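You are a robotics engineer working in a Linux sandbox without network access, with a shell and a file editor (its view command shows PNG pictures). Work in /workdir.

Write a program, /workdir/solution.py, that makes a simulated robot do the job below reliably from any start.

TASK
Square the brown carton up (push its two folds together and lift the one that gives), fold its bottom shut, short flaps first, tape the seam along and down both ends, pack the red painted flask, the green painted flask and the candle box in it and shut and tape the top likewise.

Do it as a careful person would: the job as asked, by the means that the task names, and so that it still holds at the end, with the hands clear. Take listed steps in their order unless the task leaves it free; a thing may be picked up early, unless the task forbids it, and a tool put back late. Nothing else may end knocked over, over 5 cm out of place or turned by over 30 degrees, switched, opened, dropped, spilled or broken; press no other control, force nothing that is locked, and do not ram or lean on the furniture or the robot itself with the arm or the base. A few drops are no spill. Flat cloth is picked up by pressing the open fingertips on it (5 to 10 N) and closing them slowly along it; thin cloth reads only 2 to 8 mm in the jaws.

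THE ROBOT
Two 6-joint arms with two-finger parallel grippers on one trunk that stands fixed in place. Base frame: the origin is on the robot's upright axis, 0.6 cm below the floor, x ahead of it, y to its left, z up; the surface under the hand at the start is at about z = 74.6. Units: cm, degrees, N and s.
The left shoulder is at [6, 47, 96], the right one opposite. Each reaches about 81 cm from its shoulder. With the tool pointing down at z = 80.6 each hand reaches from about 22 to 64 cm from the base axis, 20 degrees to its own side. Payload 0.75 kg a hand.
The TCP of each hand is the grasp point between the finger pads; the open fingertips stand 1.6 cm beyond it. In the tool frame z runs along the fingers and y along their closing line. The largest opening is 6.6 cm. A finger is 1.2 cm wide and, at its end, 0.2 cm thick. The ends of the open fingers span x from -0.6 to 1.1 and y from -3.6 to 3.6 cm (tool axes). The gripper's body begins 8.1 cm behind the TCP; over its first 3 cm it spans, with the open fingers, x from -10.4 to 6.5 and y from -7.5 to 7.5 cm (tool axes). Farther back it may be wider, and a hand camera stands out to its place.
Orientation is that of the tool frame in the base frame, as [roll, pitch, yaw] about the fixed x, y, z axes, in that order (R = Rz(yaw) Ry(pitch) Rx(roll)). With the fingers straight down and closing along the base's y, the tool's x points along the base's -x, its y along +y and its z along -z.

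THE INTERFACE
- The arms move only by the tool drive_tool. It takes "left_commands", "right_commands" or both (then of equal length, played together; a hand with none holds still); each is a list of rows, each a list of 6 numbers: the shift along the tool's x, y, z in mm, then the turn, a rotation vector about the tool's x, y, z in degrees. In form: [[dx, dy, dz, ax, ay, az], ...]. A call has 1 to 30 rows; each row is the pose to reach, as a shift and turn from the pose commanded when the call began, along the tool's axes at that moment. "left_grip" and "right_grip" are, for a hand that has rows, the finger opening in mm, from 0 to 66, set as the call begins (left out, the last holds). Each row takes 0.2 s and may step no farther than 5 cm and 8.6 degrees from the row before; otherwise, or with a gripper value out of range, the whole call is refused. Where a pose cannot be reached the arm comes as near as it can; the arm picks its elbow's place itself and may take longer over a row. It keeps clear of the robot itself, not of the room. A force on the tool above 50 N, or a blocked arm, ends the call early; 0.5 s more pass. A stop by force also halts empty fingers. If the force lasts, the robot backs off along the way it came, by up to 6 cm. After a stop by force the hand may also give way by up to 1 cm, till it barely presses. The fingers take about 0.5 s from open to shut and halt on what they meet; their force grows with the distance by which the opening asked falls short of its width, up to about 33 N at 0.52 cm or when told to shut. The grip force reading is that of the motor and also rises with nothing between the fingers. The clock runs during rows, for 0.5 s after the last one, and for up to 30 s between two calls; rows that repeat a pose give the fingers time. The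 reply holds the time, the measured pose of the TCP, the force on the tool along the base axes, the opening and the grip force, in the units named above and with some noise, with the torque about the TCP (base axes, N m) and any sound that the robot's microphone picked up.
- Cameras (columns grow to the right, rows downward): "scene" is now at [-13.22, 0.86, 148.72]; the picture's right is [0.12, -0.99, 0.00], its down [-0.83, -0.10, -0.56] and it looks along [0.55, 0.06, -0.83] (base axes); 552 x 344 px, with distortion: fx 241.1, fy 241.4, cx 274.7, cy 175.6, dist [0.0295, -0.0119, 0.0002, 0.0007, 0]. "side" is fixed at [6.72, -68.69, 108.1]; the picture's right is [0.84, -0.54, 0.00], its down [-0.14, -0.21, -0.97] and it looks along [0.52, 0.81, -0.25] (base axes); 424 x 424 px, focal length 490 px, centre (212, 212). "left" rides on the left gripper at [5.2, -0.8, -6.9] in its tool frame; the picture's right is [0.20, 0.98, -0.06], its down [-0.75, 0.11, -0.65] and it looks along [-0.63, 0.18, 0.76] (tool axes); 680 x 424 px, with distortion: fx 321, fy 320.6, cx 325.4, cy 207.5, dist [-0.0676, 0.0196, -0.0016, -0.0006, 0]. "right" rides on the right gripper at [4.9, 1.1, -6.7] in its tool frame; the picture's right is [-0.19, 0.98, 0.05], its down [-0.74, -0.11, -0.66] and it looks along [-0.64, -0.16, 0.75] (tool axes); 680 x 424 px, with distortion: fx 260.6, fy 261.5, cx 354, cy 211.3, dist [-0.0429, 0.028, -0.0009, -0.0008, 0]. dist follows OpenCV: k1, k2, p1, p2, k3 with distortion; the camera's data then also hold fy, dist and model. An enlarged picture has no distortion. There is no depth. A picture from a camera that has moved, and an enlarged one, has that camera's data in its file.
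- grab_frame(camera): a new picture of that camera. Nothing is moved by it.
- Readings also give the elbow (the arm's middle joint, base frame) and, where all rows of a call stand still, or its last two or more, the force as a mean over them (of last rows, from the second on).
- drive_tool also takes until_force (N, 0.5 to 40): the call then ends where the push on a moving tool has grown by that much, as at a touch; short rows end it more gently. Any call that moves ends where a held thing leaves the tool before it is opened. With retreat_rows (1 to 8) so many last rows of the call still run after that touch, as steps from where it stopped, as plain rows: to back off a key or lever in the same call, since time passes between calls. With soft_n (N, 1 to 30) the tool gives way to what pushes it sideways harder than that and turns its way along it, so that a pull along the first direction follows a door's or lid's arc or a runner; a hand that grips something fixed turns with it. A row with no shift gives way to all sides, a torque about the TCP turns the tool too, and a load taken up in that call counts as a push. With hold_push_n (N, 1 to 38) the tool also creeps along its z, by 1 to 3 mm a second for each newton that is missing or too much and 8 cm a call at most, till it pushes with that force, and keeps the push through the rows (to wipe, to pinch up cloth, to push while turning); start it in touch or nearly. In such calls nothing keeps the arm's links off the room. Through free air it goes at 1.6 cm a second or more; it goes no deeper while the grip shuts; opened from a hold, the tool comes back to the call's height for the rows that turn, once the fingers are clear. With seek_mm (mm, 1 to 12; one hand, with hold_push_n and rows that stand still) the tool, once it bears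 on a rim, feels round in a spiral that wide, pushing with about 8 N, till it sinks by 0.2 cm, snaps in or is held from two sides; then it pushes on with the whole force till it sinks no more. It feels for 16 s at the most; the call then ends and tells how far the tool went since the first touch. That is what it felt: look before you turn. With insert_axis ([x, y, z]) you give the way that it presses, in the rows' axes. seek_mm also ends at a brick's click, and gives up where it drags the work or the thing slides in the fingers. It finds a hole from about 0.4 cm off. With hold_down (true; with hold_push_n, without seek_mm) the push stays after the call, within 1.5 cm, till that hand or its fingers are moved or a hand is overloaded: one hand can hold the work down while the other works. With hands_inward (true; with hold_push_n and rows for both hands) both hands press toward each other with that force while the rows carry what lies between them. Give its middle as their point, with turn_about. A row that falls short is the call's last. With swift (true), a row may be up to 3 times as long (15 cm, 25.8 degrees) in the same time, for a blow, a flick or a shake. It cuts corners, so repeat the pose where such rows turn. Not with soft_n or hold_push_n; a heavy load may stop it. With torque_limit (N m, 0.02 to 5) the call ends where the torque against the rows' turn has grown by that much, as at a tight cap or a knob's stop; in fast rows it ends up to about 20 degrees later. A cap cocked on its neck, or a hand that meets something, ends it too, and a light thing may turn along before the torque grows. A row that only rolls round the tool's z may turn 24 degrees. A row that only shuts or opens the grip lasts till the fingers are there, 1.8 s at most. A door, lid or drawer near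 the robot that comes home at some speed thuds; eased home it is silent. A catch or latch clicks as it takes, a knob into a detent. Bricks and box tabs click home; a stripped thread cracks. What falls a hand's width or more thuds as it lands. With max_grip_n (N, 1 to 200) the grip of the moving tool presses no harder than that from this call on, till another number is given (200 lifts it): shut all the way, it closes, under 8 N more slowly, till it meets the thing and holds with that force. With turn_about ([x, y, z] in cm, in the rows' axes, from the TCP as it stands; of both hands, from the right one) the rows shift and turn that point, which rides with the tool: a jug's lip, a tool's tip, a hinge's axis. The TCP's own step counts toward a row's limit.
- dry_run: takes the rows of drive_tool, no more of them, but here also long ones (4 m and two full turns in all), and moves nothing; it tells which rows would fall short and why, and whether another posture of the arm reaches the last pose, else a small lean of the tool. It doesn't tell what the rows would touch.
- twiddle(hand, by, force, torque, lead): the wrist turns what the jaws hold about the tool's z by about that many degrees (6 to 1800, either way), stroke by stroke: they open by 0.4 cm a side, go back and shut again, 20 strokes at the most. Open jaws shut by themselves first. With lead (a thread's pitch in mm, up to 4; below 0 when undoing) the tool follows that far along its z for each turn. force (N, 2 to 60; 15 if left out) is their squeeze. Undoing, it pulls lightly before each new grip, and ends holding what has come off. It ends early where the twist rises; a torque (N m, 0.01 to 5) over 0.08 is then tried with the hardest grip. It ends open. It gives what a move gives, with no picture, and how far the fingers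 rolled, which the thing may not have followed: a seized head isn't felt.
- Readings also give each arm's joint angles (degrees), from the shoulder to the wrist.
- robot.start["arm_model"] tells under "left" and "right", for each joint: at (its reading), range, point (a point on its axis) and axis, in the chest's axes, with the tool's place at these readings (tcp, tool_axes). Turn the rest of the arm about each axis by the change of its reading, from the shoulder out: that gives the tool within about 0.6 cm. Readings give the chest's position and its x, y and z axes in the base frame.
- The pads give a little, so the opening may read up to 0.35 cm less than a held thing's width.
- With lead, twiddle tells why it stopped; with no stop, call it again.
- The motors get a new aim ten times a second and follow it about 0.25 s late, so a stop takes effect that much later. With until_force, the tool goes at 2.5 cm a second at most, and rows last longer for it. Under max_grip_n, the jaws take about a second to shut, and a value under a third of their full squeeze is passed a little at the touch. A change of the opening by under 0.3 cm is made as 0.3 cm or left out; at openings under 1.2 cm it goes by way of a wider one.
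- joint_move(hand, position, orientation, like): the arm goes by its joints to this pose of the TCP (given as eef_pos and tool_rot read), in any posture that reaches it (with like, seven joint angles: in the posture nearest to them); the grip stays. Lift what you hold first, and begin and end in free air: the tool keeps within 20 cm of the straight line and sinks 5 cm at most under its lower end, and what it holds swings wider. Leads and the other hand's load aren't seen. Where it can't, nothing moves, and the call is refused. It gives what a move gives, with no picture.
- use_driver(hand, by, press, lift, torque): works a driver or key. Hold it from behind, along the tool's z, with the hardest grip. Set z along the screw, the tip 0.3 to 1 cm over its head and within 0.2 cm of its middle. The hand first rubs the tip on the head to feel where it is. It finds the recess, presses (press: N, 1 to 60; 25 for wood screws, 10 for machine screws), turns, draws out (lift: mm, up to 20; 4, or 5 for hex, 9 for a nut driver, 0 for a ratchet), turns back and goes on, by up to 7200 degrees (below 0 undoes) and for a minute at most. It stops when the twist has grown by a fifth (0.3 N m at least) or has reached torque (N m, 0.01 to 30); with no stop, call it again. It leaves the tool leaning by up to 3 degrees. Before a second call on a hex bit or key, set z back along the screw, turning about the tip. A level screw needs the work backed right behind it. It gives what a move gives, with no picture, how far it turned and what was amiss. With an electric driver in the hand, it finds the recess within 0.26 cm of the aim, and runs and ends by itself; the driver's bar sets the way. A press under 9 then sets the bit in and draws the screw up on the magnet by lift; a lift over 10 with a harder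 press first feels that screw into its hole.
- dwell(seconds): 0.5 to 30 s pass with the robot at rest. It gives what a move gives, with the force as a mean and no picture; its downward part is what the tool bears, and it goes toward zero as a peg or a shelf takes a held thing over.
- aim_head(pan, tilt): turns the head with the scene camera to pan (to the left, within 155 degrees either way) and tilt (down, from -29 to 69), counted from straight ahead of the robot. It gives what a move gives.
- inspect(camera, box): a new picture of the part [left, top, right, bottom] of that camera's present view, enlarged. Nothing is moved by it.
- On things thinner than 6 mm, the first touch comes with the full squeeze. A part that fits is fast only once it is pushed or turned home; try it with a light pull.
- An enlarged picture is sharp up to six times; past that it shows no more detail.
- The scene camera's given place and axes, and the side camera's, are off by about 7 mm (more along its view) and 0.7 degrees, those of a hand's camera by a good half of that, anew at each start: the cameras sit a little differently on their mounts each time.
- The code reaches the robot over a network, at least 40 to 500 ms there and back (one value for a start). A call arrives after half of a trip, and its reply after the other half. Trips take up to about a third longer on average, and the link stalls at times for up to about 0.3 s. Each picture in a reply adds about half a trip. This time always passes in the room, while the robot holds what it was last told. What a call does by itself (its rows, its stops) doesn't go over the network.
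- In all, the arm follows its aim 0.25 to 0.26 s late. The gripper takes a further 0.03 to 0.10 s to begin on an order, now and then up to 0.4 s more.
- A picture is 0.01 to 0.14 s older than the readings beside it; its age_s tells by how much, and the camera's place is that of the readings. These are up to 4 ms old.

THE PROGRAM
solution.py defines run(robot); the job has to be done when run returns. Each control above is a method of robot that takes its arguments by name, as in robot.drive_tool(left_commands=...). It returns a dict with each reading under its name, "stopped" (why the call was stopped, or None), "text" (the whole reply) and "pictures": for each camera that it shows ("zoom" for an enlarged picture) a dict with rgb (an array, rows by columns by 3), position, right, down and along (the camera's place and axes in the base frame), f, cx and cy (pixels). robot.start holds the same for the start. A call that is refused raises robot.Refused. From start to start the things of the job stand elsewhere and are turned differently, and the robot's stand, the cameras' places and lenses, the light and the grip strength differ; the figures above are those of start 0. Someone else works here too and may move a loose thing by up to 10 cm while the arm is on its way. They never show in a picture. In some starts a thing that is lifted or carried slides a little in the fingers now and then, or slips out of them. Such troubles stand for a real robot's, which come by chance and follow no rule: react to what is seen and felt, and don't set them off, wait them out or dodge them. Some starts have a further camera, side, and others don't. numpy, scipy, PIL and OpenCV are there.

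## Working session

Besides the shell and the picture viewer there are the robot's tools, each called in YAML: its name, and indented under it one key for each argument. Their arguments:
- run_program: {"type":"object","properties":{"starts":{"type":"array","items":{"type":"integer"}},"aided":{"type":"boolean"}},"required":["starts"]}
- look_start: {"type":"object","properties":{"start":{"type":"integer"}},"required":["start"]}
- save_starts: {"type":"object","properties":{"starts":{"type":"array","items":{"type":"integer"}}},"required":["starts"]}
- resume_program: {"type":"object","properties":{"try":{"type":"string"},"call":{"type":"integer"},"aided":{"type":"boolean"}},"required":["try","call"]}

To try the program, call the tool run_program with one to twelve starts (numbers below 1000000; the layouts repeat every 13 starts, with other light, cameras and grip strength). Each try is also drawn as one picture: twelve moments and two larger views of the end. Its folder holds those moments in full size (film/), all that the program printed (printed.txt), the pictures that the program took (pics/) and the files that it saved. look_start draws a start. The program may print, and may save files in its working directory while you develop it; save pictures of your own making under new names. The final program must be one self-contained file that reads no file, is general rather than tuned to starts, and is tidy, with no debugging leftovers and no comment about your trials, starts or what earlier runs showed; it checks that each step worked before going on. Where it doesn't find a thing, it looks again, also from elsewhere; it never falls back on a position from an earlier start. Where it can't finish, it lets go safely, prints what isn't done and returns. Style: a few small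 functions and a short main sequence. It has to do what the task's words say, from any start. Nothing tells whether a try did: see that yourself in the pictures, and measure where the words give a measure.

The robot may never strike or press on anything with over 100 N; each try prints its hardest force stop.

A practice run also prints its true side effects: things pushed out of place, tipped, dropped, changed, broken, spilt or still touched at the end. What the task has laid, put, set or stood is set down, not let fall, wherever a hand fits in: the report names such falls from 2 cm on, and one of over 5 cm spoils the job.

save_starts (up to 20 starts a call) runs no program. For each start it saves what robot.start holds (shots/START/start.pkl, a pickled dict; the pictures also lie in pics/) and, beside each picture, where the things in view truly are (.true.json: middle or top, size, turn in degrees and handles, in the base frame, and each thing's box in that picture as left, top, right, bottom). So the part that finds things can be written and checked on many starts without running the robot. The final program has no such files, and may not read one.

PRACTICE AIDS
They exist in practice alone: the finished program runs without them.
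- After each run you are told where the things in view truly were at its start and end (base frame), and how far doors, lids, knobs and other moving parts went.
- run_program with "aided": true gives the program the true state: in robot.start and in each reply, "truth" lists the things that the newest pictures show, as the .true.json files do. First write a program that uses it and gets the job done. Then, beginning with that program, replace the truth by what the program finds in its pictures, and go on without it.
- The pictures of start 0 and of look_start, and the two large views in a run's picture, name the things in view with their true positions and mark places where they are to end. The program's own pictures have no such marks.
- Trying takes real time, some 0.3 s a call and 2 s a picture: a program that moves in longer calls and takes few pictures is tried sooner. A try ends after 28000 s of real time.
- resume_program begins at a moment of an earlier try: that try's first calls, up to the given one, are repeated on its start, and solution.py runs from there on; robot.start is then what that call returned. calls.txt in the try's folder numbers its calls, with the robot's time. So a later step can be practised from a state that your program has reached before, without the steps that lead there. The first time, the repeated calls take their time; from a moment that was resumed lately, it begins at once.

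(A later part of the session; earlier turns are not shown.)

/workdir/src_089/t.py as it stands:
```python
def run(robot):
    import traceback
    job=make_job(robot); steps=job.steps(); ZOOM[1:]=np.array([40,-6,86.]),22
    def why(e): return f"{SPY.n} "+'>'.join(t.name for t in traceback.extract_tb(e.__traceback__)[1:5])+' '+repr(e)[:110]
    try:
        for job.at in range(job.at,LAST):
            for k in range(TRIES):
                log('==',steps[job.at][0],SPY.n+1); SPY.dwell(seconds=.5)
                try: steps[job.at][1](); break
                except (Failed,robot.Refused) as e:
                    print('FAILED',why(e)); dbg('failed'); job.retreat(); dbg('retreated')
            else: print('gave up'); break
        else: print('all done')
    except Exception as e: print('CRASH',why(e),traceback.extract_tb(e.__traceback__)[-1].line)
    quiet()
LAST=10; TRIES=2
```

```bash
cd /workdir && cat src/c_square.py src/c_steps.py
```

```text
# ---------------------------------------------------------------- squaring up

FLAT = .62  # the middle of the flat carton over the table


def lying(shear):
    """Middle of the carton in the frame that it had when flat, once it is opened by shear."""
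    return pose([7.5 * (cosd(shear) - 1), 0, 7.5 * (sind(shear) - sind(2))])


def lying_shape(shear, up=0.):
    return [(brown, place(lying(shear), carton(shear)) + up * Z)]


def roomy_place(eyes, flat):
    """A pose near by for the flat carton, square to the robot and with room for the fingers at both folds."""
    view = eyes.scene(flat[:3, 3], 30)
    busy = np.float32(np.nan_to_num(brown(view)) + green(view) > .5)
    cv2.fillConvexPoly(busy, cv2.convexHull(np.int32(view.project(place(flat, 1.03 * np.vstack(carton(2)))))), 0)
    needs = np.vstack([block(np.linspace(-a, a, 50), np.linspace(-b, b, 12), [0]) for a, b in ((18, 12.5), (23.5, 5))])
    wish = np.array([np.clip(flat[0, 3] - 2, 40, 42), -12, flat[2, 3]])

    def at(change):
        return pose(wish + change * [1, 1, 0], rot(Z, change[2] - 90))

    def cost(change):
        return np.nansum(sample(busy, view.project(place(at(change), needs)))) + norm(change / [2, 3, 8])**2

    return at(min(block(range(-1, 7), range(-8, 9), range(-15, 16, 5)), key=cost))


def slide_flat(arms, flat, goal):
    """Drag the flat carton over the table under the fingertips of both hands."""
    def hands(frame, up=0.):
        return tips(frame, [-13, -5, .25 + up], 40, 13), tips(frame, [12, -5, .4 + up], 120, 13)

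    press = {"left": -5 * Z, "right": -4 * Z}
    arms.fly(*zip(hands(flat, 8), hands(goal)), left_grip=50, right_grip=50)
    arms.move(*hands(flat, 1))
    arms.move(*hands(flat), push=press, step=.5)
    arms.move(*zip(*(hands(blend(flat, goal, k)) for k in (.25, .5, .75, 1))), push=press, step=.7)
    dbg('slid')
    arms.move(*zip(hands(goal), hands(goal, 2)), step=.7)
    arms.move(*hands(goal, 10))
    arms.park(*SIDE)


def at_folds(flat, first, hook, a, gap=(0, 0), up=(0, 0)):
    """Both hands' poses with the carton opened from first to a; a right fingertip reaches by hook below its fold."""
    advance = (flat[1, 3] + 19) * ramp(a, max(first, 62), 90)  # away from the tray, as the left hand leans lower
    frame = flat @ pose([advance - 18.2, 0, -FLAT])
    tilt, z, lean = np.interp(a, [45, 90], [25, 45]), np.interp(a, [55, 90], [.1, 2]), 12 + 3.5 * hook
    stop = [z * cosd(a) - BOARD * sind(a) - .6 * cosd(tilt) - gap[0], 0, z + up[0]]
    fold = np.array([20 + 15 * cosd(a) + gap[1], 0, BOARD + 15 * sind(a) + up[1]])
    fold -= [hook * min(cosd(a) / sind(a) - .2, .25), 0, hook] + 3.3 * rot(Y, lean)[:, 0]
    return tips(frame, stop, 0, tilt), tips(frame, fold, 180, lean, 90)


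def squeeze(arms, hands, angles, force, down=0., step=.4):
    """Push the folds together through some angles; gives how far apart they then are."""
    u = np.cross(hands(90)[0][:3, 1], Z)
    arms.move(*zip(*map(hands, angles)), push={"left": force * u, "right": -force * u - np.outer(down, Z)}, step=step)
    dbg(f'sq {angles[-1]:.0f} {force}')
    return norm(place(arms.at("left"), [-.6, 0, TIP]) - place(arms.at("right"), [0, -3.3, TIP]))


def reach_folds(arms, hands, a):
    """The left fingertips are set on the table as a stop, and the right hand pushes the carton up to them."""
    arms.fly(*zip(hands(a, (.5, 1.7), (10 + a / 8, 10)), hands(90)), left_grip=50, right_grip=66)
    arms.move(*hands(a, (0, 1.7), (2, 3)))
    arms.move(*zip(hands(a, (0, 1.7)), hands(a)), step=.5)


def crack_open(arms, flat, hook):
    """Push the folds of the flat carton together and lift the right one until the creases have given."""
    hands = partial(at_folds, flat, 2, hook)
    reach_folds(arms, hands, 2)
    squeeze(arms, hands, [2], 7)
    flat_length = squeeze(arms, hands, [11], 7)
    squeeze(arms, hands, [11], 17)
    rest = 28 if squeeze(arms, hands, [28], 8) < flat_length - .55 else 2
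    if rest > 2:
        squeeze(arms, hands, [40, 55, 70], 6, step=.7)
        squeeze(arms, hands, [55, 40], 1, step=.8)
    squeeze(arms, hands, [rest], 0)
    arms.move(*zip(hands(rest, (1, 1.5), (.7, 0)), hands(rest, (1.5, 1.5), (12, 12))), step=1.)
    arms.park(*SIDE)


def push_square(arms, flat, shear):
    """Push the opened carton on past square, by as much as the card springs back."""
    hands = partial(at_folds, flat, shear, 1.7)
    slant = Z + flat[:3, 0] / 5

    def right(angles, down, step):
        arms.move(right=[hands(a)[1] for a in angles], push={"right": -np.outer(down, slant)}, step=step)

    reach_folds(arms, hands, shear)
    squeeze(arms, hands, np.linspace(shear, 95, 8), 6, [0, 0, 0, 0, 1, 3, 6, 12], .7)
    lag = (arms.miss("right") - arms.miss("left")) @ flat[:3, 0]
    squeeze(arms, hands, [96], 6 + 1.5 * np.clip(lag, 0, 3), 15)
    arms.move(*hands(98, (4, 0), (1, 0)), push={"right": -15 * slant}, step=.7)
    dbg('left off')
    arms.move(left=hands(97, (9, 0), (16, 0))[0])
    arms.park("left")
    right([105, 115, 125, 135], [14, 12, 9, 8], .6)
    arms.robot.dwell(seconds=5)
    right([125, 115, 105, 95, 90], [2, 1, 0, 0, 0], .7)
    arms.move(right=[hands(90, (0, 1), (0, z))[1] for z in (1, 6)], step=1.)
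    arms.park("right")

# ---------------------------------------------------------------- folding, carrying and packing

HOLD_DOWN = 18
GRIP_SPAN = np.linspace(-2.5, 2.5, 11)  # where the fingers may lie along an item


def flap_axes(side, a):
    """Directions along a flap that is folded in by a, and out of its outer face."""
    return Z * cosd(a) - side * sind(a), side * cosd(a) + Z * sind(a)


def on_flap(side, a, r, off=BOARD / 2):
    """Point of the box frame r from a flap's crease and off its middle plane."""
    along, out = flap_axes(side, a)
    return np.r_[side[:2] * HALF, -.35 * abs(side[0])] + r * along + off * out


def fold_short_flaps(arms, box):
    """Both hands push the short flaps in; the right one's open fingers end up holding both."""
    def left(a, off=.6, up=0, r=6.2, aside=2):
        return tips(box, on_flap(X, a, r, off) + [0, aside, up], 180, 52)

    def right(a, off=BOARD / 2, up=0):
        p = on_flap(-X, a, 6.6, off) + [3.3, 2, up]
        return tips(box, p, -90, np.interp(p[2], [0, 7], [0, 14]))

    def forces(side, angles):
        return [-box[:3, :3] @ flap_axes(side, a)[1] * min(4, a / 5) for a in angles]

    arms.fly([left(0, 2.5, 7), left(95)], [right(0, 2.5, 4), right(90)], left_grip=0, right_grip=66)
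    arms.move(left(0, 2.5), right(0, 2.5), step=1.)
    A = [0, 12, 25, 38, 50]
    arms.move([left(a) for a in A], [right(a) for a in A], step=.5, push={"left": forces(X, A), "right": forces(-X, A)})
    dbg('short 50')
    A = [65, 80, 100]
    arms.move(left=[left(a) for a in A], step=.7, push={"left": forces(X, A)})
    arms.move(left=[left(70), left(40), left(40, r=5, aside=-1)], step=1.2)
    A = [60, 80, 95]
    arms.move(left=[left(a, r=5, aside=-1) for a in A], step=.7, push={"left": forces(X, A)})
    dbg('reseat')
    A = [65, 80, 90]
    arms.move(right=[right(a) for a in A], step=.7, push={"right": forces(-X, A)})
    dbg('short 90')
    arms.move(left=shift(left(95, up=3, r=5, aside=-1), 9 * box[:3, 0]), right=right(90), push={"right": -6 * Z}, step=1.2)


def brace(box, s, tilt, a=90, off=BOARD / 2):
    """Pose of the open left hand with one fingertip on the left flap and, once that is flat, one on its wall."""
    p = on_flap(-Y, a, 6.6 * cosd(tilt) - BOARD, off) + [s, -3.3 * cosd(tilt), -3.3 * sind(tilt)]
    return tips(box, p, 90, tilt, 90)


def straddle(box, s, up=0., a=90):
    """Pose of the open left hand with one fingertip on the left flap and, once that is flat, one on the right."""
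    return tips(box, on_flap(-Y, a, HALF[1] - 3.3 + (90 - a) / 30) + [s, 3.3, up], 180, 12)


def pinch(box, a, s=6.5, slant=60):
    """Pose of the left hand holding the left flap, leaning toward the near end."""
    along, out = flap_axes(-Y, a)
    z = -X * sind(slant) - along * cosd(slant)
    return box @ pose(on_flap(-Y, a, 5.8, 0) + s * X, np.c_[np.cross(out, z), out, z])


def take_flap(arms, hand, way, approach=None):
    """Pinch a flap at the first of some poses."""
    approach = approach or [way[0] @ pose(-8 * Z)]
    arms.fly(**{hand: approach + way, hand + "_grip": 45})
    arms.move(**{hand: approach + way[:1]}, step=1.)
    arms.grip(hand, 0)
    if not .12 < arms.opening(hand) < .8:
        raise Failed("the fingers missed the flap")


def leave_flap(arms, hand):
    arms.grip(hand, 30)
    arms.move(**{hand: arms.goal(hand) @ pose(-8 * Z)})


def drag_box(arms, box, goal):
    """Pull the open box over the table by its left flap."""
    take_flap(arms, "left", [pinch(box, 0), pinch(goal, 0)])
    arms.move(left=[pinch(blend(box, goal, k), 0) for k in (.25, .5, .75, 1)], step=.6, turn=2.)
    leave_flap(arms, "left")
    arms.park("left")


def crease_left_flap(arms, box):
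    """Bend the left flap in by hand, since a fingertip that only pushes it slips off while it is stiff."""
    take_flap(arms, "left", [pinch(box, 0), pinch(box, 62)])
    A = [15, 30, 45, 62]
    push = [-4 * box[:3, :3] @ sum(flap_axes(-Y, a)) for a in A]
    arms.move(left=[pinch(box, a) for a in A], push={"left": push}, step=.7)
    dbg('long 1')
    arms.move(left=pinch(box, 36), step=.7)
    leave_flap(arms, "left")


def fold_long_flaps(arms, box, splay):
    """The left hand presses its flap down, the right hand the other; then the left one holds both."""
    def left(*angle):
        return brace(box, 7, 42, *angle)

    def right(a, away=0):
        return tips(box, on_flap(Y, a, 6.4 - abs(a) / 45, .6) + [2, away, 0], -80, 55)

    R = box[:3, :3]
    arms.fly(left=[shift(left(15, 2), 7 * R[:, 0]), left(90)], left_grip=66)
    arms.move(left=left(15, 2))
    A = [30, 45, 60, 75, 90]
    arms.move(left=[left(a) for a in A], push={"left": [(30 - a) / 8 * R @ flap_axes(-Y, a)[1] for a in A]}, step=.7)
    arms.move(left=left(90), push={"left": -12 * Z}, step=.7)
    dbg('long 1 flat')
    if arms.arm["right"].force.any():
        arms.move(right=tips(box, [-3, 2, 10], -90, 20))
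    outside = right(-splay, max(splay / 17, 0))
    arms.fly(right=[shift(outside, (4 + splay / 10) * Z), outside, right(90)], right_grip=0, point=TIP * Z)
    arms.move(right=[outside, right(-splay)])
    A = np.linspace(-splay, 90, 15)
    push = np.array([-np.clip((a + splay / 2) / 7, 0, 6) * R @ flap_axes(Y, a)[1] for a in A])
    arms.move(left(90), [right(a) for a in A], step=.6, push={"left": -push * [1, 1, 0] - 12 * Z, "right": push})
    arms.move(right=right(90), push={"right": -10 * Z})
    dbg('both flat')
    arms.move(left=[left(a) for a in (90, 70, 50, 30)] + [shift(left(30), 4 * Z)], step=1.)
    arms.fly(left=[straddle(box, 7, 3, 25), straddle(box, 7)], step=1.5, point=TIP * Z)
    A = [25, 45, 60, 75, 90]
    arms.move(left=[straddle(box, 7, 0, a) for a in A], push={"left": [(25 - a) / 10 * Z for a in A]}, step=.7)
    arms.move(left=straddle(box, 7), push={"left": -HOLD_DOWN * Z})
    dbg('straddle')
    arms.move(right=shift(right(90), R @ [-4, 9, 7]), step=1.2)
    arms.park("right")


def hold_down(arms, T):
    arms.fly(left=[shift(T, 5 * Z), T], left_grip=66)
    arms.move(left=[T, T], push={"left": [NONE, -HOLD_DOWN * Z]}, step=.8)


def lift_left(arms, box):
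    arms.move(left=[shift(arms.goal("left"), box[:3, :3] @ d) for d in (NONE, 2 * Z, [2, -2, 6])], step=1.2)
    arms.park("left")


def roll_over(arms, start, end):
    """Take the box between the hands and turn it upside down about the left fingertip."""
    def hands(frame, a, gap=0, up=0):
        frame, wall = shift(frame, up * Z), HALF[1] + BOARD + gap
        return tips(frame, -wall * Y, 98, 75), tips(frame @ pose(R=rot(Y, -a)), [0, wall, 1.5], -90, 75 + a / 6, 208)

    def carry(way, step, grip=.88):
        squeeze = grip * np.array([place(right, TIP * Z) - place(left, TIP * Z) for left, right in way])
        arms.move(*zip(*way), step=step, turn=4., push={"left": squeeze, "right": -squeeze})

    way = [hands(start, 0), *(hands(blend(start, end, a / 180), a, up=7) for a in range(0, 181, 10)), hands(end, 180)]
    arms.fly(*zip(hands(start, 0, 5, 17), *way), left_grip=0, right_grip=66)
    arms.move(*zip(hands(start, 0, 3, 6), hands(start, 0, 1.5)))
    arms.move(*way[0], step=.7)
    carry(way[:1], .5)
    carry(way[1:2], .8)
    dbg('lift')
    carry(way[2:-1], 1.)
    carry(way[-1:], .6)
    dbg('down')
    carry(way[-1:], .4, 0)
    arms.move(*hands(end, 180, 1.5), step=.7)
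    arms.move(*zip(hands(end, 180, 3, 6), hands(end, 180, 6, 17)))
    arms.park(*SIDE)


def stand_up(arms, tube, spot):
    """Pinch the upper bottom flap of the lying tube and stand the tube at the spot, bottom up."""
    grip = pose([3, -8.3, HALF[1]], rot(Z, 20) @ np.c_[X, -Z, Y])
    end = spot @ pose((ON_FLAPS - WALL / 2) * Z, rot(X, -90))
    yaw = wrap(heading(spot[:3, 0]) - heading(tube[:3, 0]))
    a, b = tube[:3, 3] + 8 * Z, end[:3, 3] + 3 * Z
    way = [tube] + [pose(a + k * (b - a), rot(Z, k * yaw) @ tube[:3, :3] @ rot(X, -90 * min(1, 1.5 * k)))
                    for k in np.linspace(0, 1, 13)] + [end]
    approach = [shift(tube @ grip @ pose(-back * Z, rot(X, -dip)), up * Z) for back, dip, up in ((8, 28, 10), (8, 28, 0), (3, 22, 0))]
    roll = max((pose(R=rot(Z, a)) for a in (0, 180)), key=lambda roll: best_leeway("right", [T @ grip @ roll for T in way]))
    way = [T @ grip @ roll for T in way]
    take_flap(arms, "right", way, [T @ roll for T in approach])
    arms.move(right=way[1], step=1.)
    arms.move(right=way[2:-1])
    arms.move(right=shift(way[-1], .1 * Z), step=.6)
    dbg('stood')
    arms.grip("right", 25)
    arms.move(right=shift(way[-1], 8 * Z))
    arms.park("right")


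def splay_flap(arms, box):
    """Bend the right flap outward, to make room for the hand that packs."""
    def right(a, off=-.6, up=0):
        return tips(box, on_flap(Y, a, 5.8, off) + [3, 0, up], -90, 0, 90)

    hold = pinch(box, 0, 3, 30)
    take_flap(arms, "left", [hold])
    arms.fly(right=[right(0, -3, 5), right(-95)], right_grip=0)
    arms.move(right=right(0, -3), step=1.)
    A = np.linspace(0, -100, 10)
    push = np.array([min(5, -a / 5) * box[:3, :3] @ flap_axes(Y, a)[1] for a in A])
    arms.move(hold, [right(a) for a in A], step=.6, push={"left": -push * [1, 1, 0] - 5 * Z, "right": push})
    dbg('splayed')
    arms.move(hold, [right(-70), right(-40), right(-40, up=6)], step=.8)
    leave_flap(arms, "left")
    arms.park(*SIDE)


def hold_item(item, down=0., roll=0):
    """TCP pose for an item; the hand may be rolled about a fingertip, which lifts the other one."""
    side = pose(3.3 * np.sign(roll) * Y + (1.6 - down) * Z)
    return item @ side @ pose(R=rot(X, -roll)) @ inv(side) @ tips(np.eye(4), [1.4, 0, 1.6 - down], 0, 10)


def handiest(ways):
    return max(ways, key=lambda way: min(leeway("left", way, False), best_leeway("left", way)))


def gap_beside(item, y, others, x=0.):
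    """How far the parts of other things are from a point on an item's side."""
    p = tuple(place(item, [x, y, 0])[:2])
    return min([9] + [-cv2.pointPolygonTest(cv2.convexHull(np.float32(part[:, :2])), p, True) for part in others])


def make_room(arms, item, width, neighbour):
    """Wedge the shut fingers in beside an item and push its neighbour away."""
    side = np.sign(place(inv(item), np.vstack(neighbour))[:, 1].mean())
    gap = partial(gap_beside, item, side * width / 2, neighbour)
    x = min(GRIP_SPAN, key=lambda x: abs(gap(x) - 1.6) + abs(x) / 20)
    stations = [(gap(x) / 2, z) for z in (8, 3, .7)] + [(gap(x) / 2 + .4, -.3), (3, -.3), (2, .3), (2, 8)]
    way = handiest([[tips(item, [x, side * (width / 2 + y), z], a, 10) for y, z in stations] for a in (0, 180)])
    arms.hover("left", way[0], left_grip=0)
    arms.move(left=way[1])
    steps(arms, way[2:-1])
    arms.move(left=way[-1])
    arms.park("left")


def way_to_item(item, width, gap, side):
    """One finger goes into the gap on a wide item's tighter side and nudges it, so that the other just clears it."""
    slack = 3.3 - width / 2
    first, last, roll = (np.clip(gap / 2 - .2, .3, .7) - slack, -.7 - slack, 18) if slack < .8 else (0, 0, 0)
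    stations = [(first, down, roll) for down in (-6, -1.5, .7)]
    stations += [((2 * first + last) / 3, 1.2, roll), (last, 1.2, roll), (last, 1.2, 0), (last, 2.2, 0)]
    return handiest([[hold_item(item @ pose(side * y * Y, rot(Z, a)), down, side * cosd(a) * roll)
                      for y, down, roll in stations] for a in (0, 180)])


def pick_item(arms, way, width):
    arms.hover("left", way[0], left_grip=66)
    arms.move(left=way[1])
    steps(arms, way[2:])
    arms.grip("left", 0)
    if abs(arms.opening("left") + .15 - width) > .8:
        raise Failed("the fingers missed it")
    arms.arm["left"].carry(way[-1], 2)
    arms.move(left=shift(way[-1], 5.2 * Z), step=.8)
    dbg(f'lifted {arms.opening("left")} {inhand()}');tray()


def put_item(arms, box, s, z, roll):
    """Lower the held item crosswise into the box, rolled so that the hand keeps off the end flaps."""
    def at(s, z, roll, aside=0.):
        height = z + 1.6 * cosd(roll) + 2.3 * sind(roll) - ON_BOTTOM + 2 * BOARD
        return hold_item(box @ pose([s, aside, height], rot(Y, roll) @ rot(Z, 90)), 2.2)

    way = [at(-3.5, 20.5, 46, 1.2), at(-3, 9.5, 30, 1.2), at(-3, 8, 28), at(s, 4.3, roll), at(s, z, roll)]
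    arms.fly(left=[shift(way[0], [2, 24, 0])] + way, step=2.)
    arms.move(left=way[0])
    dbg(f'above {inhand()}')
    arms.move(left=way[1:3], step=1., turn=3.)
    dbg('half in')
    arms.move(left=way[3:], step=.7, turn=3.)
    dbg('down')
    arms.arm["left"].carry()
    arms.grip("left", 10 * arms.opening("left") + 9)
    arms.move(left=way[-1] @ pose(-3.2 * Z), step=.7)
    arms.move(left=way[2::-1])
    dbg('out')
    arms.park("left")


def is_inside(arms, eyes, box, colour):
    """Whether a thing of this colour is seen in the open box."""
    arms.fly(right=tips(box, [-3, 10, 11], -90, 0), right_grip=66)
    view = eyes.hand("right")
    seen('inside', view, partial(box_shape, 90), box, SPLAYED, 0)
    items_in(box)
    arms.park("right")
    floor = place(box, block(range(-9, 10), range(-7, 7), [4 - ON_BOTTOM]))
    log('# area', *[np.sum(sample(c(view), view.project(floor)) > .5) for c in (red, green, pale)])
    return np.sum(sample(colour(view), view.project(floor)) > .5) > 8
```

```bash
cd /workdir && cat src/c_tape.py src/d_job.py src/z_run.py src/t.py
```

```text
# ---------------------------------------------------------------- taping

GUN_GRIP = pose([-3.9, -1.87, -.5], rot(Y, -30) @ DOWN)  # leaning, so that the handle bears against the hand
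ROLLER = np.array([14.2, -5.1, .1])


class TapeGun:
    """The tape gun in the right hand."""

    def __init__(self, arms, eyes):
        self.arms, self.eyes, self.arm = arms, eyes, arms.arm["right"]
        self.home = self.grip = None  # where the gun lay, and the TCP's pose in its frame

    def held_at(self, grip):
        self.grip = grip
        self.arm.carry(self.home @ grip, 5, place(inv(grip), NONE), place(inv(grip), ROLLER))

    def take(self, gun):
        arms, G = self.arms, gun @ GUN_GRIP
        arms.hover("right", G, 8, right_grip=56)
        self.eyes.confirm("tape gun", gun_shape, gun, 19)
        self.home = gun if self.home is None else self.home
        arms.rise("right", -7.7, .8)
        arms.grip("right", 0)
        if not 1.7 < arms.opening("right") < 2.7:
            raise Failed("the fingers missed the tape gun's handle")
        self.held_at(GUN_GRIP)
        arms.rise("right", 4)
        arms.hover("right", shift(G, 30 * Z), step=2.)

    def put_back(self):
        self.arms.put_back("right")
        self.arms.park("right")
        self.home = None

    def sight(self):
        """See how the gun sits in the fingers."""
        if self.arms.opening("right") < 1:
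            raise Failed("the tape gun has slipped out of the fingers")
        hand = self.arms.at("right")
        self.held_at(inv(self.eyes.held("tape gun", gun_shape(), hand, inv(self.grip))))

    def at(self, box, s, z, lean):
        """TCP pose with the roller's axis at s along the seam and z over the creases, the gun leaning forward."""
        R = rot(Y, lean) @ np.c_[-Z, -X, Y]
        return box @ pose([s, 0, z] - R @ ROLLER, R) @ self.grip

    def press(self, box, normal, spot, push):
        """Set the roller on a face and follow it till it bears with the push; gives the box frame as felt."""
        arms, felt = self.arms, box
        for _ in range(5):
            arms.move(arms.goal("left") if "left" in push else None, self.at(felt, *spot), push=push, step=.4)
            miss = arms.miss("right") @ normal
            felt = shift(felt, miss * normal)
            if norm(felt - box) > 4.5 or norm(arms.miss("right")) > 3.5:
                break
            if abs(miss) < .35:
                return felt
        raise Failed("the roller does not bear on the box")

    def roll(self, box, normal, first, last, pieces=1):
        """Roll along a face, listening for the tape to run."""
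        arms, on_top, R = self.arms, normal[2] > 0, box[:3, :3]
        marks, normal, felt = np.linspace(first, last, pieces + 1), R @ normal, box

        def lift(*spots):
            way = [self.at(box, *spots[0])] + [self.at(shift(box, 1.5 * normal), *p) for p in spots]
            arms.move(None if on_top else arms.goal("left"), way, push={"left": -HOLD_DOWN * Z}, step=.7)

        for a, b in zip(marks, marks[1:]):
            for aside, harder in (0, 1), (0, 1.2), (1.3, 1.1), (-1.3, 1.1):
                heard, force = len(arms.heard), harder * (R @ [1.2, 0, -7.5] if on_top else -5.1 * normal)
                push = {"right": force} if on_top else {"right": force, "left": -.6 * force - HOLD_DOWN * Z}
                if not self.arm.force.any():
                    felt = shift(box, aside * R[:, 1])
                    arms.move(right=self.at(felt, *a), step=.6)
                    felt = self.press(felt, normal, a, push)
                felt = self.press(felt, normal, b, push)
                dbg(f'roll {fm(b,0)} {aside} felt {fm(R.T@(felt-JOB.box)[:3,3])} miss {fm(R.T@arms.miss("right"))} F {real_force():.1f}', False)
                if "rip" in arms.heard[heard:]:
                    break
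                lift(b, a)
                self.sight()
            else:
                raise Failed("the tape did not stick")
        lift(last)

    def tape(self, box):
        """One strip from the far end wall along the seam and down the near one; tells whether it is unbroken."""
        def hover(*points):
            arms.move(right=[self.at(box, *p) for p in points], step=.8)

        arms = self.arms
        end, top, back, along, ahead = HALF[0] + BOARD / 2 + 1.2, BOARD / 2 + 1.2, -8, -15, 60
        arms.fly(right=self.at(box, -end - 2.5, 4, 0), step=2., flip=False)
        self.sight()
        hover((-end - 2, -4, back))
        self.roll(box, -X, (-end, -4, back), (-end, -.5, back))
        heard = len(arms.heard)
        hover((-end - .5, top + 1.5, back), (-8.4, top + 1.5, along))
        self.roll(box, Z, (-8.4, top, along), (.3, top, along), 3)
        lift_left(arms, box)
        self.roll(box, Z, (.3, top, along), (8.8, top, along), 3)
        arms.fly(right=self.at(box, end + 1.2, top + 1, ahead), step=1., point=self.arm.point, flip=True)
        hover((end + 1.2, -.8, ahead))
        dbg('corner')
        hold_down(arms, tips(box, [3, -3.5, BOARD / 2], 165, 14))
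        corner = len(arms.heard)
        self.roll(box, X, (end, -.8, ahead), (end, -4.6, ahead))
        hover((end + 2, -4, ahead))
        lift_left(arms, box)
        hover((end + 6, top + 6, 45))
        dbg('cut')
        return "snap" not in arms.heard[heard:corner + 1]


def tape_shows(view, box, spots=block(range(-9, 10, 2), [0], [BOARD / 2])):
    """Whether each spot of the seam is more orange than the card beside it."""
    orange = np.log((view.rgb[..., 0] + .02) / (view.rgb[..., 2] + .02))
    on, beside = (np.median([sample(orange, view.project(place(box, spots + y * Y))) for y in ys], axis=0)
                  for ys in ((-1, 0, 1), (-5, -4, 4, 5)))
    seen('tape ' + fm(on - beside, 2).replace('0.', '.'), view, partial(box_shape, 90), box, SHUT, 0)
    return on - beside > .06


def is_taped(arms, eyes, box):
    """Whether tape is seen all along the seam and down both ends."""
    end, above = block([HALF[0] + BOARD / 2], [0], [-1, -2.7, -4.4]), eyes.scene(box[:3, 3], 15)
    arms.fly(right=tips(box, [-21, 17, 6], -52, 20), right_grip=66)
    behind = eyes.hand("right")
    arms.park("right")
    return all([*tape_shows(above, box), *tape_shows(above, box, end), *tape_shows(behind, box, end * [-1, 1, 1])])

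# ---------------------------------------------------------------- the job

UP, SPLAYED, SHUT, SPRUNG = (90, 0, 0, 0), (90, -51, 0, 0), (90, 90, 90, 90), (90, 52, 52, 87)
ITEMS = {  # shape, colour, height of its middle, width, and its place in the box
    "red flask": (partial(flask_shape, red), red, 2.2, 5.7, (-5.7, 0, 30)),
    "green flask": (partial(flask_shape, green), green, 2.2, 5.7, (.4, 0, 10)),
    "candle box": (candles_shape, pale, 2.05, 4.5, (-2.6, 3.2, 20))}


def box_shape(under, shear, right, left, ends):
    """The standing carton in its box frame, by the angles of its walls and upper flaps."""
    return [(brown, place(pose(-WALL / 2 * Z, rot(X, 90)), carton(shear, (right, ends, left, ends), [under] * 4)))]


class Job:
    """The steps of the job; each looks first, and can be begun again after it failed."""

    def __init__(self, robot):
        self.troubles = Failed, robot.Refused
        self.arms = Arms(robot)
        self.eyes = Eyes(self.arms)
        self.gun = TapeGun(self.arms, self.eyes)
        self.flat = self.spot = self.box = None
        self.height = ON_FLAPS

    def attempt(self, step, hands=tuple(SIDE)):
        """Do a step; if it fails, draw these hands back and begin it again."""
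        for tries_left in 3, 2, 1, 0:
            try:
                return step()
            except self.troubles as trouble:
                failed(trouble)
                self.retreat(hands)
                if not tries_left:
                    raise Failed(trouble)

    def retreat(self, hands):
        """Let go of the work, put back what is carried and take the hands away."""
        arms = self.arms
        for _ in range(4):
            with suppress(*self.troubles):
                for hand in hands:
                    arms.ease_off(hand)
                for hand in hands:
                    arms.back_off(hand)
                for hand in hands:
                    if arms.arm[hand].load:
                        arms.put_back(hand)
                    arms.park(hand)
                return
        raise Failed("the hands can't be drawn back")

    def on_table(self, x, y, z):
        return pose([x, y, self.spot[2, 3] + z])

    def see_lying(self, *shears):
        self.flat, (shear,) = self.eyes.find("carton", lying_shape, self.flat, 18, 42, np.c_[list(shears)], [10])
        return shear

    def see_box(self, *states):
        shape = partial(box_shape, 0 if self.height == ON_FLAPS else 90)
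        self.box, angles = self.eyes.find("box", shape, self.box, 17, 42, states, [4, 8, 8, 3])
        return angles

    def see_item(self, name):
        """Pose, width and parts of a thing that is to be packed."""
        shape, _, height, width, _ = ITEMS[name]
        T, (size,) = self.eyes.find(name, shape, self.on_table(46, 24, height), 8, 180, [[0]], [.06])
        return T, width * (1 + size), [place(T, part) for _, parts in shape(size) for part in parts]

    def survey(self):
        self.arms.park(*SIDE, left_grip=66, right_grip=66)
        ahead = pose([43, -11, 74.6 + FLAT], rot(Z, -90))
        flat, (_, up) = self.eyes.find("carton", lying_shape, ahead, 18, 60, [(2, 0)], [.1, 2])
        self.flat = self.eyes.calibrate(shift(flat, up * Z))
        self.spot = pose([41, -4.5, self.flat[2, 3] - FLAT], rot(Z, 146))  # where both arms reach the box well

    def square(self):
        hooks = cycle([-.1, -.25, .1])
        for enough in [87] * 6 + [83] * 3:
            shear = self.see_lying(2, 25, 55, 88)
            if shear > enough:
                stand_up(self.arms, self.flat @ lying(shear), self.spot)
                self.box = shift(self.spot, self.height * Z)
                return
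            goal = roomy_place(self.eyes, self.flat) if shear < 10 else self.flat
            if not is_near(goal, self.flat, 2.2, 8):
                slide_flat(self.arms, self.flat, goal)
            elif shear < 10:
                crack_open(self.arms, self.flat, next(hooks))
            else:
                push_square(self.arms, self.flat, shear)
        raise Failed("the carton does not stay square")

    def centre(self, *states):
        """Look at the box, and bring it back to its spot if it has strayed."""
        for _ in range(3):
            angles, aim = self.see_box(*states), shift(self.spot, self.height * Z)
            if angles[2] > 20 or is_near(aim, self.box, 2.5, 6):
                return angles
            drag_box(self.arms, self.box, aim)
        return self.see_box(*states)

    def fold(self, right):
        _, right, left, _ = self.centre((90, right, 0, 0), (90, right, 0, 55), (90, right, 45, 85), SPRUNG, SHUT)
        if left < 20:
            fold_short_flaps(self.arms, self.box)
            crease_left_flap(self.arms, self.box)
        fold_long_flaps(self.arms, self.box, 15 - min(right, 52))
        if min(self.see_box(SHUT, SPRUNG)[1:3]) < 75:
            raise Failed("the flaps are not down")

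    def take_gun(self):
        self.gun.take(self.eyes.find("tape gun", gun_shape, self.on_table(46, -42, 2.9), 19)[0])

    def shut(self, right):
        for _ in range(2):
            self.fold(right)
            mark('tape')
            self.attempt(self.take_gun, ["right"])
            unbroken = self.gun.tape(self.box)
            self.gun.put_back()
            if min(self.see_box(SHUT, SPRUNG)[1:3]) < 75:
                raise Failed("the tape does not hold the flaps")
            if not is_taped(self.arms, self.eyes, self.box):
                raise Failed("the tape has gaps")
            if unbroken:
                return
            print('# broken strip')

    def is_bottom_up(self):
        self.see_box(SHUT)
        return tape_shows(self.eyes.scene(self.box[:3, 3], 15), self.box).mean() > .75

    def turn_over(self):
        self.spot[1, 3] = -3.3
        if self.is_bottom_up():
            roll_over(self.arms, shift(self.box, -8.3 * Z), shift(self.spot, (8.3 + BOARD / 2) * Z))
        if self.is_bottom_up():
            raise Failed("the box is still bottom up")
        self.height = ON_BOTTOM
        self.box = shift(self.spot, self.height * Z)

    def pick(self, name):
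        for tries_left in 2, 1, 0:
            item, width, _ = self.see_item(name)
            others = [self.see_item(other)[2] for other in [*ITEMS][[*ITEMS].index(name) + 1:]]
            tight, wide = sorted((min(gap_beside(item, side * width / 2, sum(others, []), x) for x in GRIP_SPAN), side)
                                 for side in (1, -1))
            log(f'# gaps {tight[0]:.1f} {wide[0]:.1f}')
            if wide[0] > 2.6 or not tries_left:
                break
            make_room(self.arms, item, width, others[0])
        way = way_to_item(item, width, *tight)
        self.arms.hover("left", way[-1], 9, left_grip=66)
        self.eyes.confirm(name, ITEMS[name][0], item, 8)
        pick_item(self.arms, way, width)

    def pack(self, name):
        _, colour, _, _, slot = ITEMS[name]
        if self.centre(UP, SPLAYED)[1] > -35:
            splay_flap(self.arms, self.box)
            self.centre(SPLAYED)
        mark('pick')
        if not is_inside(self.arms, self.eyes, self.box, colour):
            self.pick(name)
            put_item(self.arms, self.box, *slot)
            if not is_inside(self.arms, self.eyes, self.box, colour):
                raise Failed("it is not to be seen in the box")

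    def steps(self):
        return [("find the carton", self.survey), ("square it up", self.square),
                ("shut and tape the bottom", partial(self.shut, UP[1])), ("turn it over", self.turn_over),
                *((f"pack the {name}", partial(self.pack, name)) for name in ITEMS),
                ("shut and tape the top", partial(self.shut, SPLAYED[1]))]


def run(robot):
    job = Job(robot)
    steps = job.steps()
    for i, (name, step) in enumerate(steps):
        try:
            job.attempt(step)
        except Failed as trouble:
            print(f"Could not {name}: {trouble}. Not done: {', '.join(name for name, _ in steps[i:])}.")
            return
    print("The box is packed, and taped shut at the bottom and the top.")
def run(robot):
    job=make_job(robot); steps=job.steps(); ZOOM[1:]=np.array([40,-6,86.]),22
    try:
        for job.at in range(job.at,LAST):
            log('==',steps[job.at][0],SPY.n+1); SPY.dwell(seconds=.5)
            job.attempt(steps[job.at][1])
        print('all done')
    except Failed as e: print('gave up',e)
    except Exception as e: print('CRASH',why(e),traceback.extract_tb(e.__traceback__)[-1].line)
    quiet()
LAST=8
```

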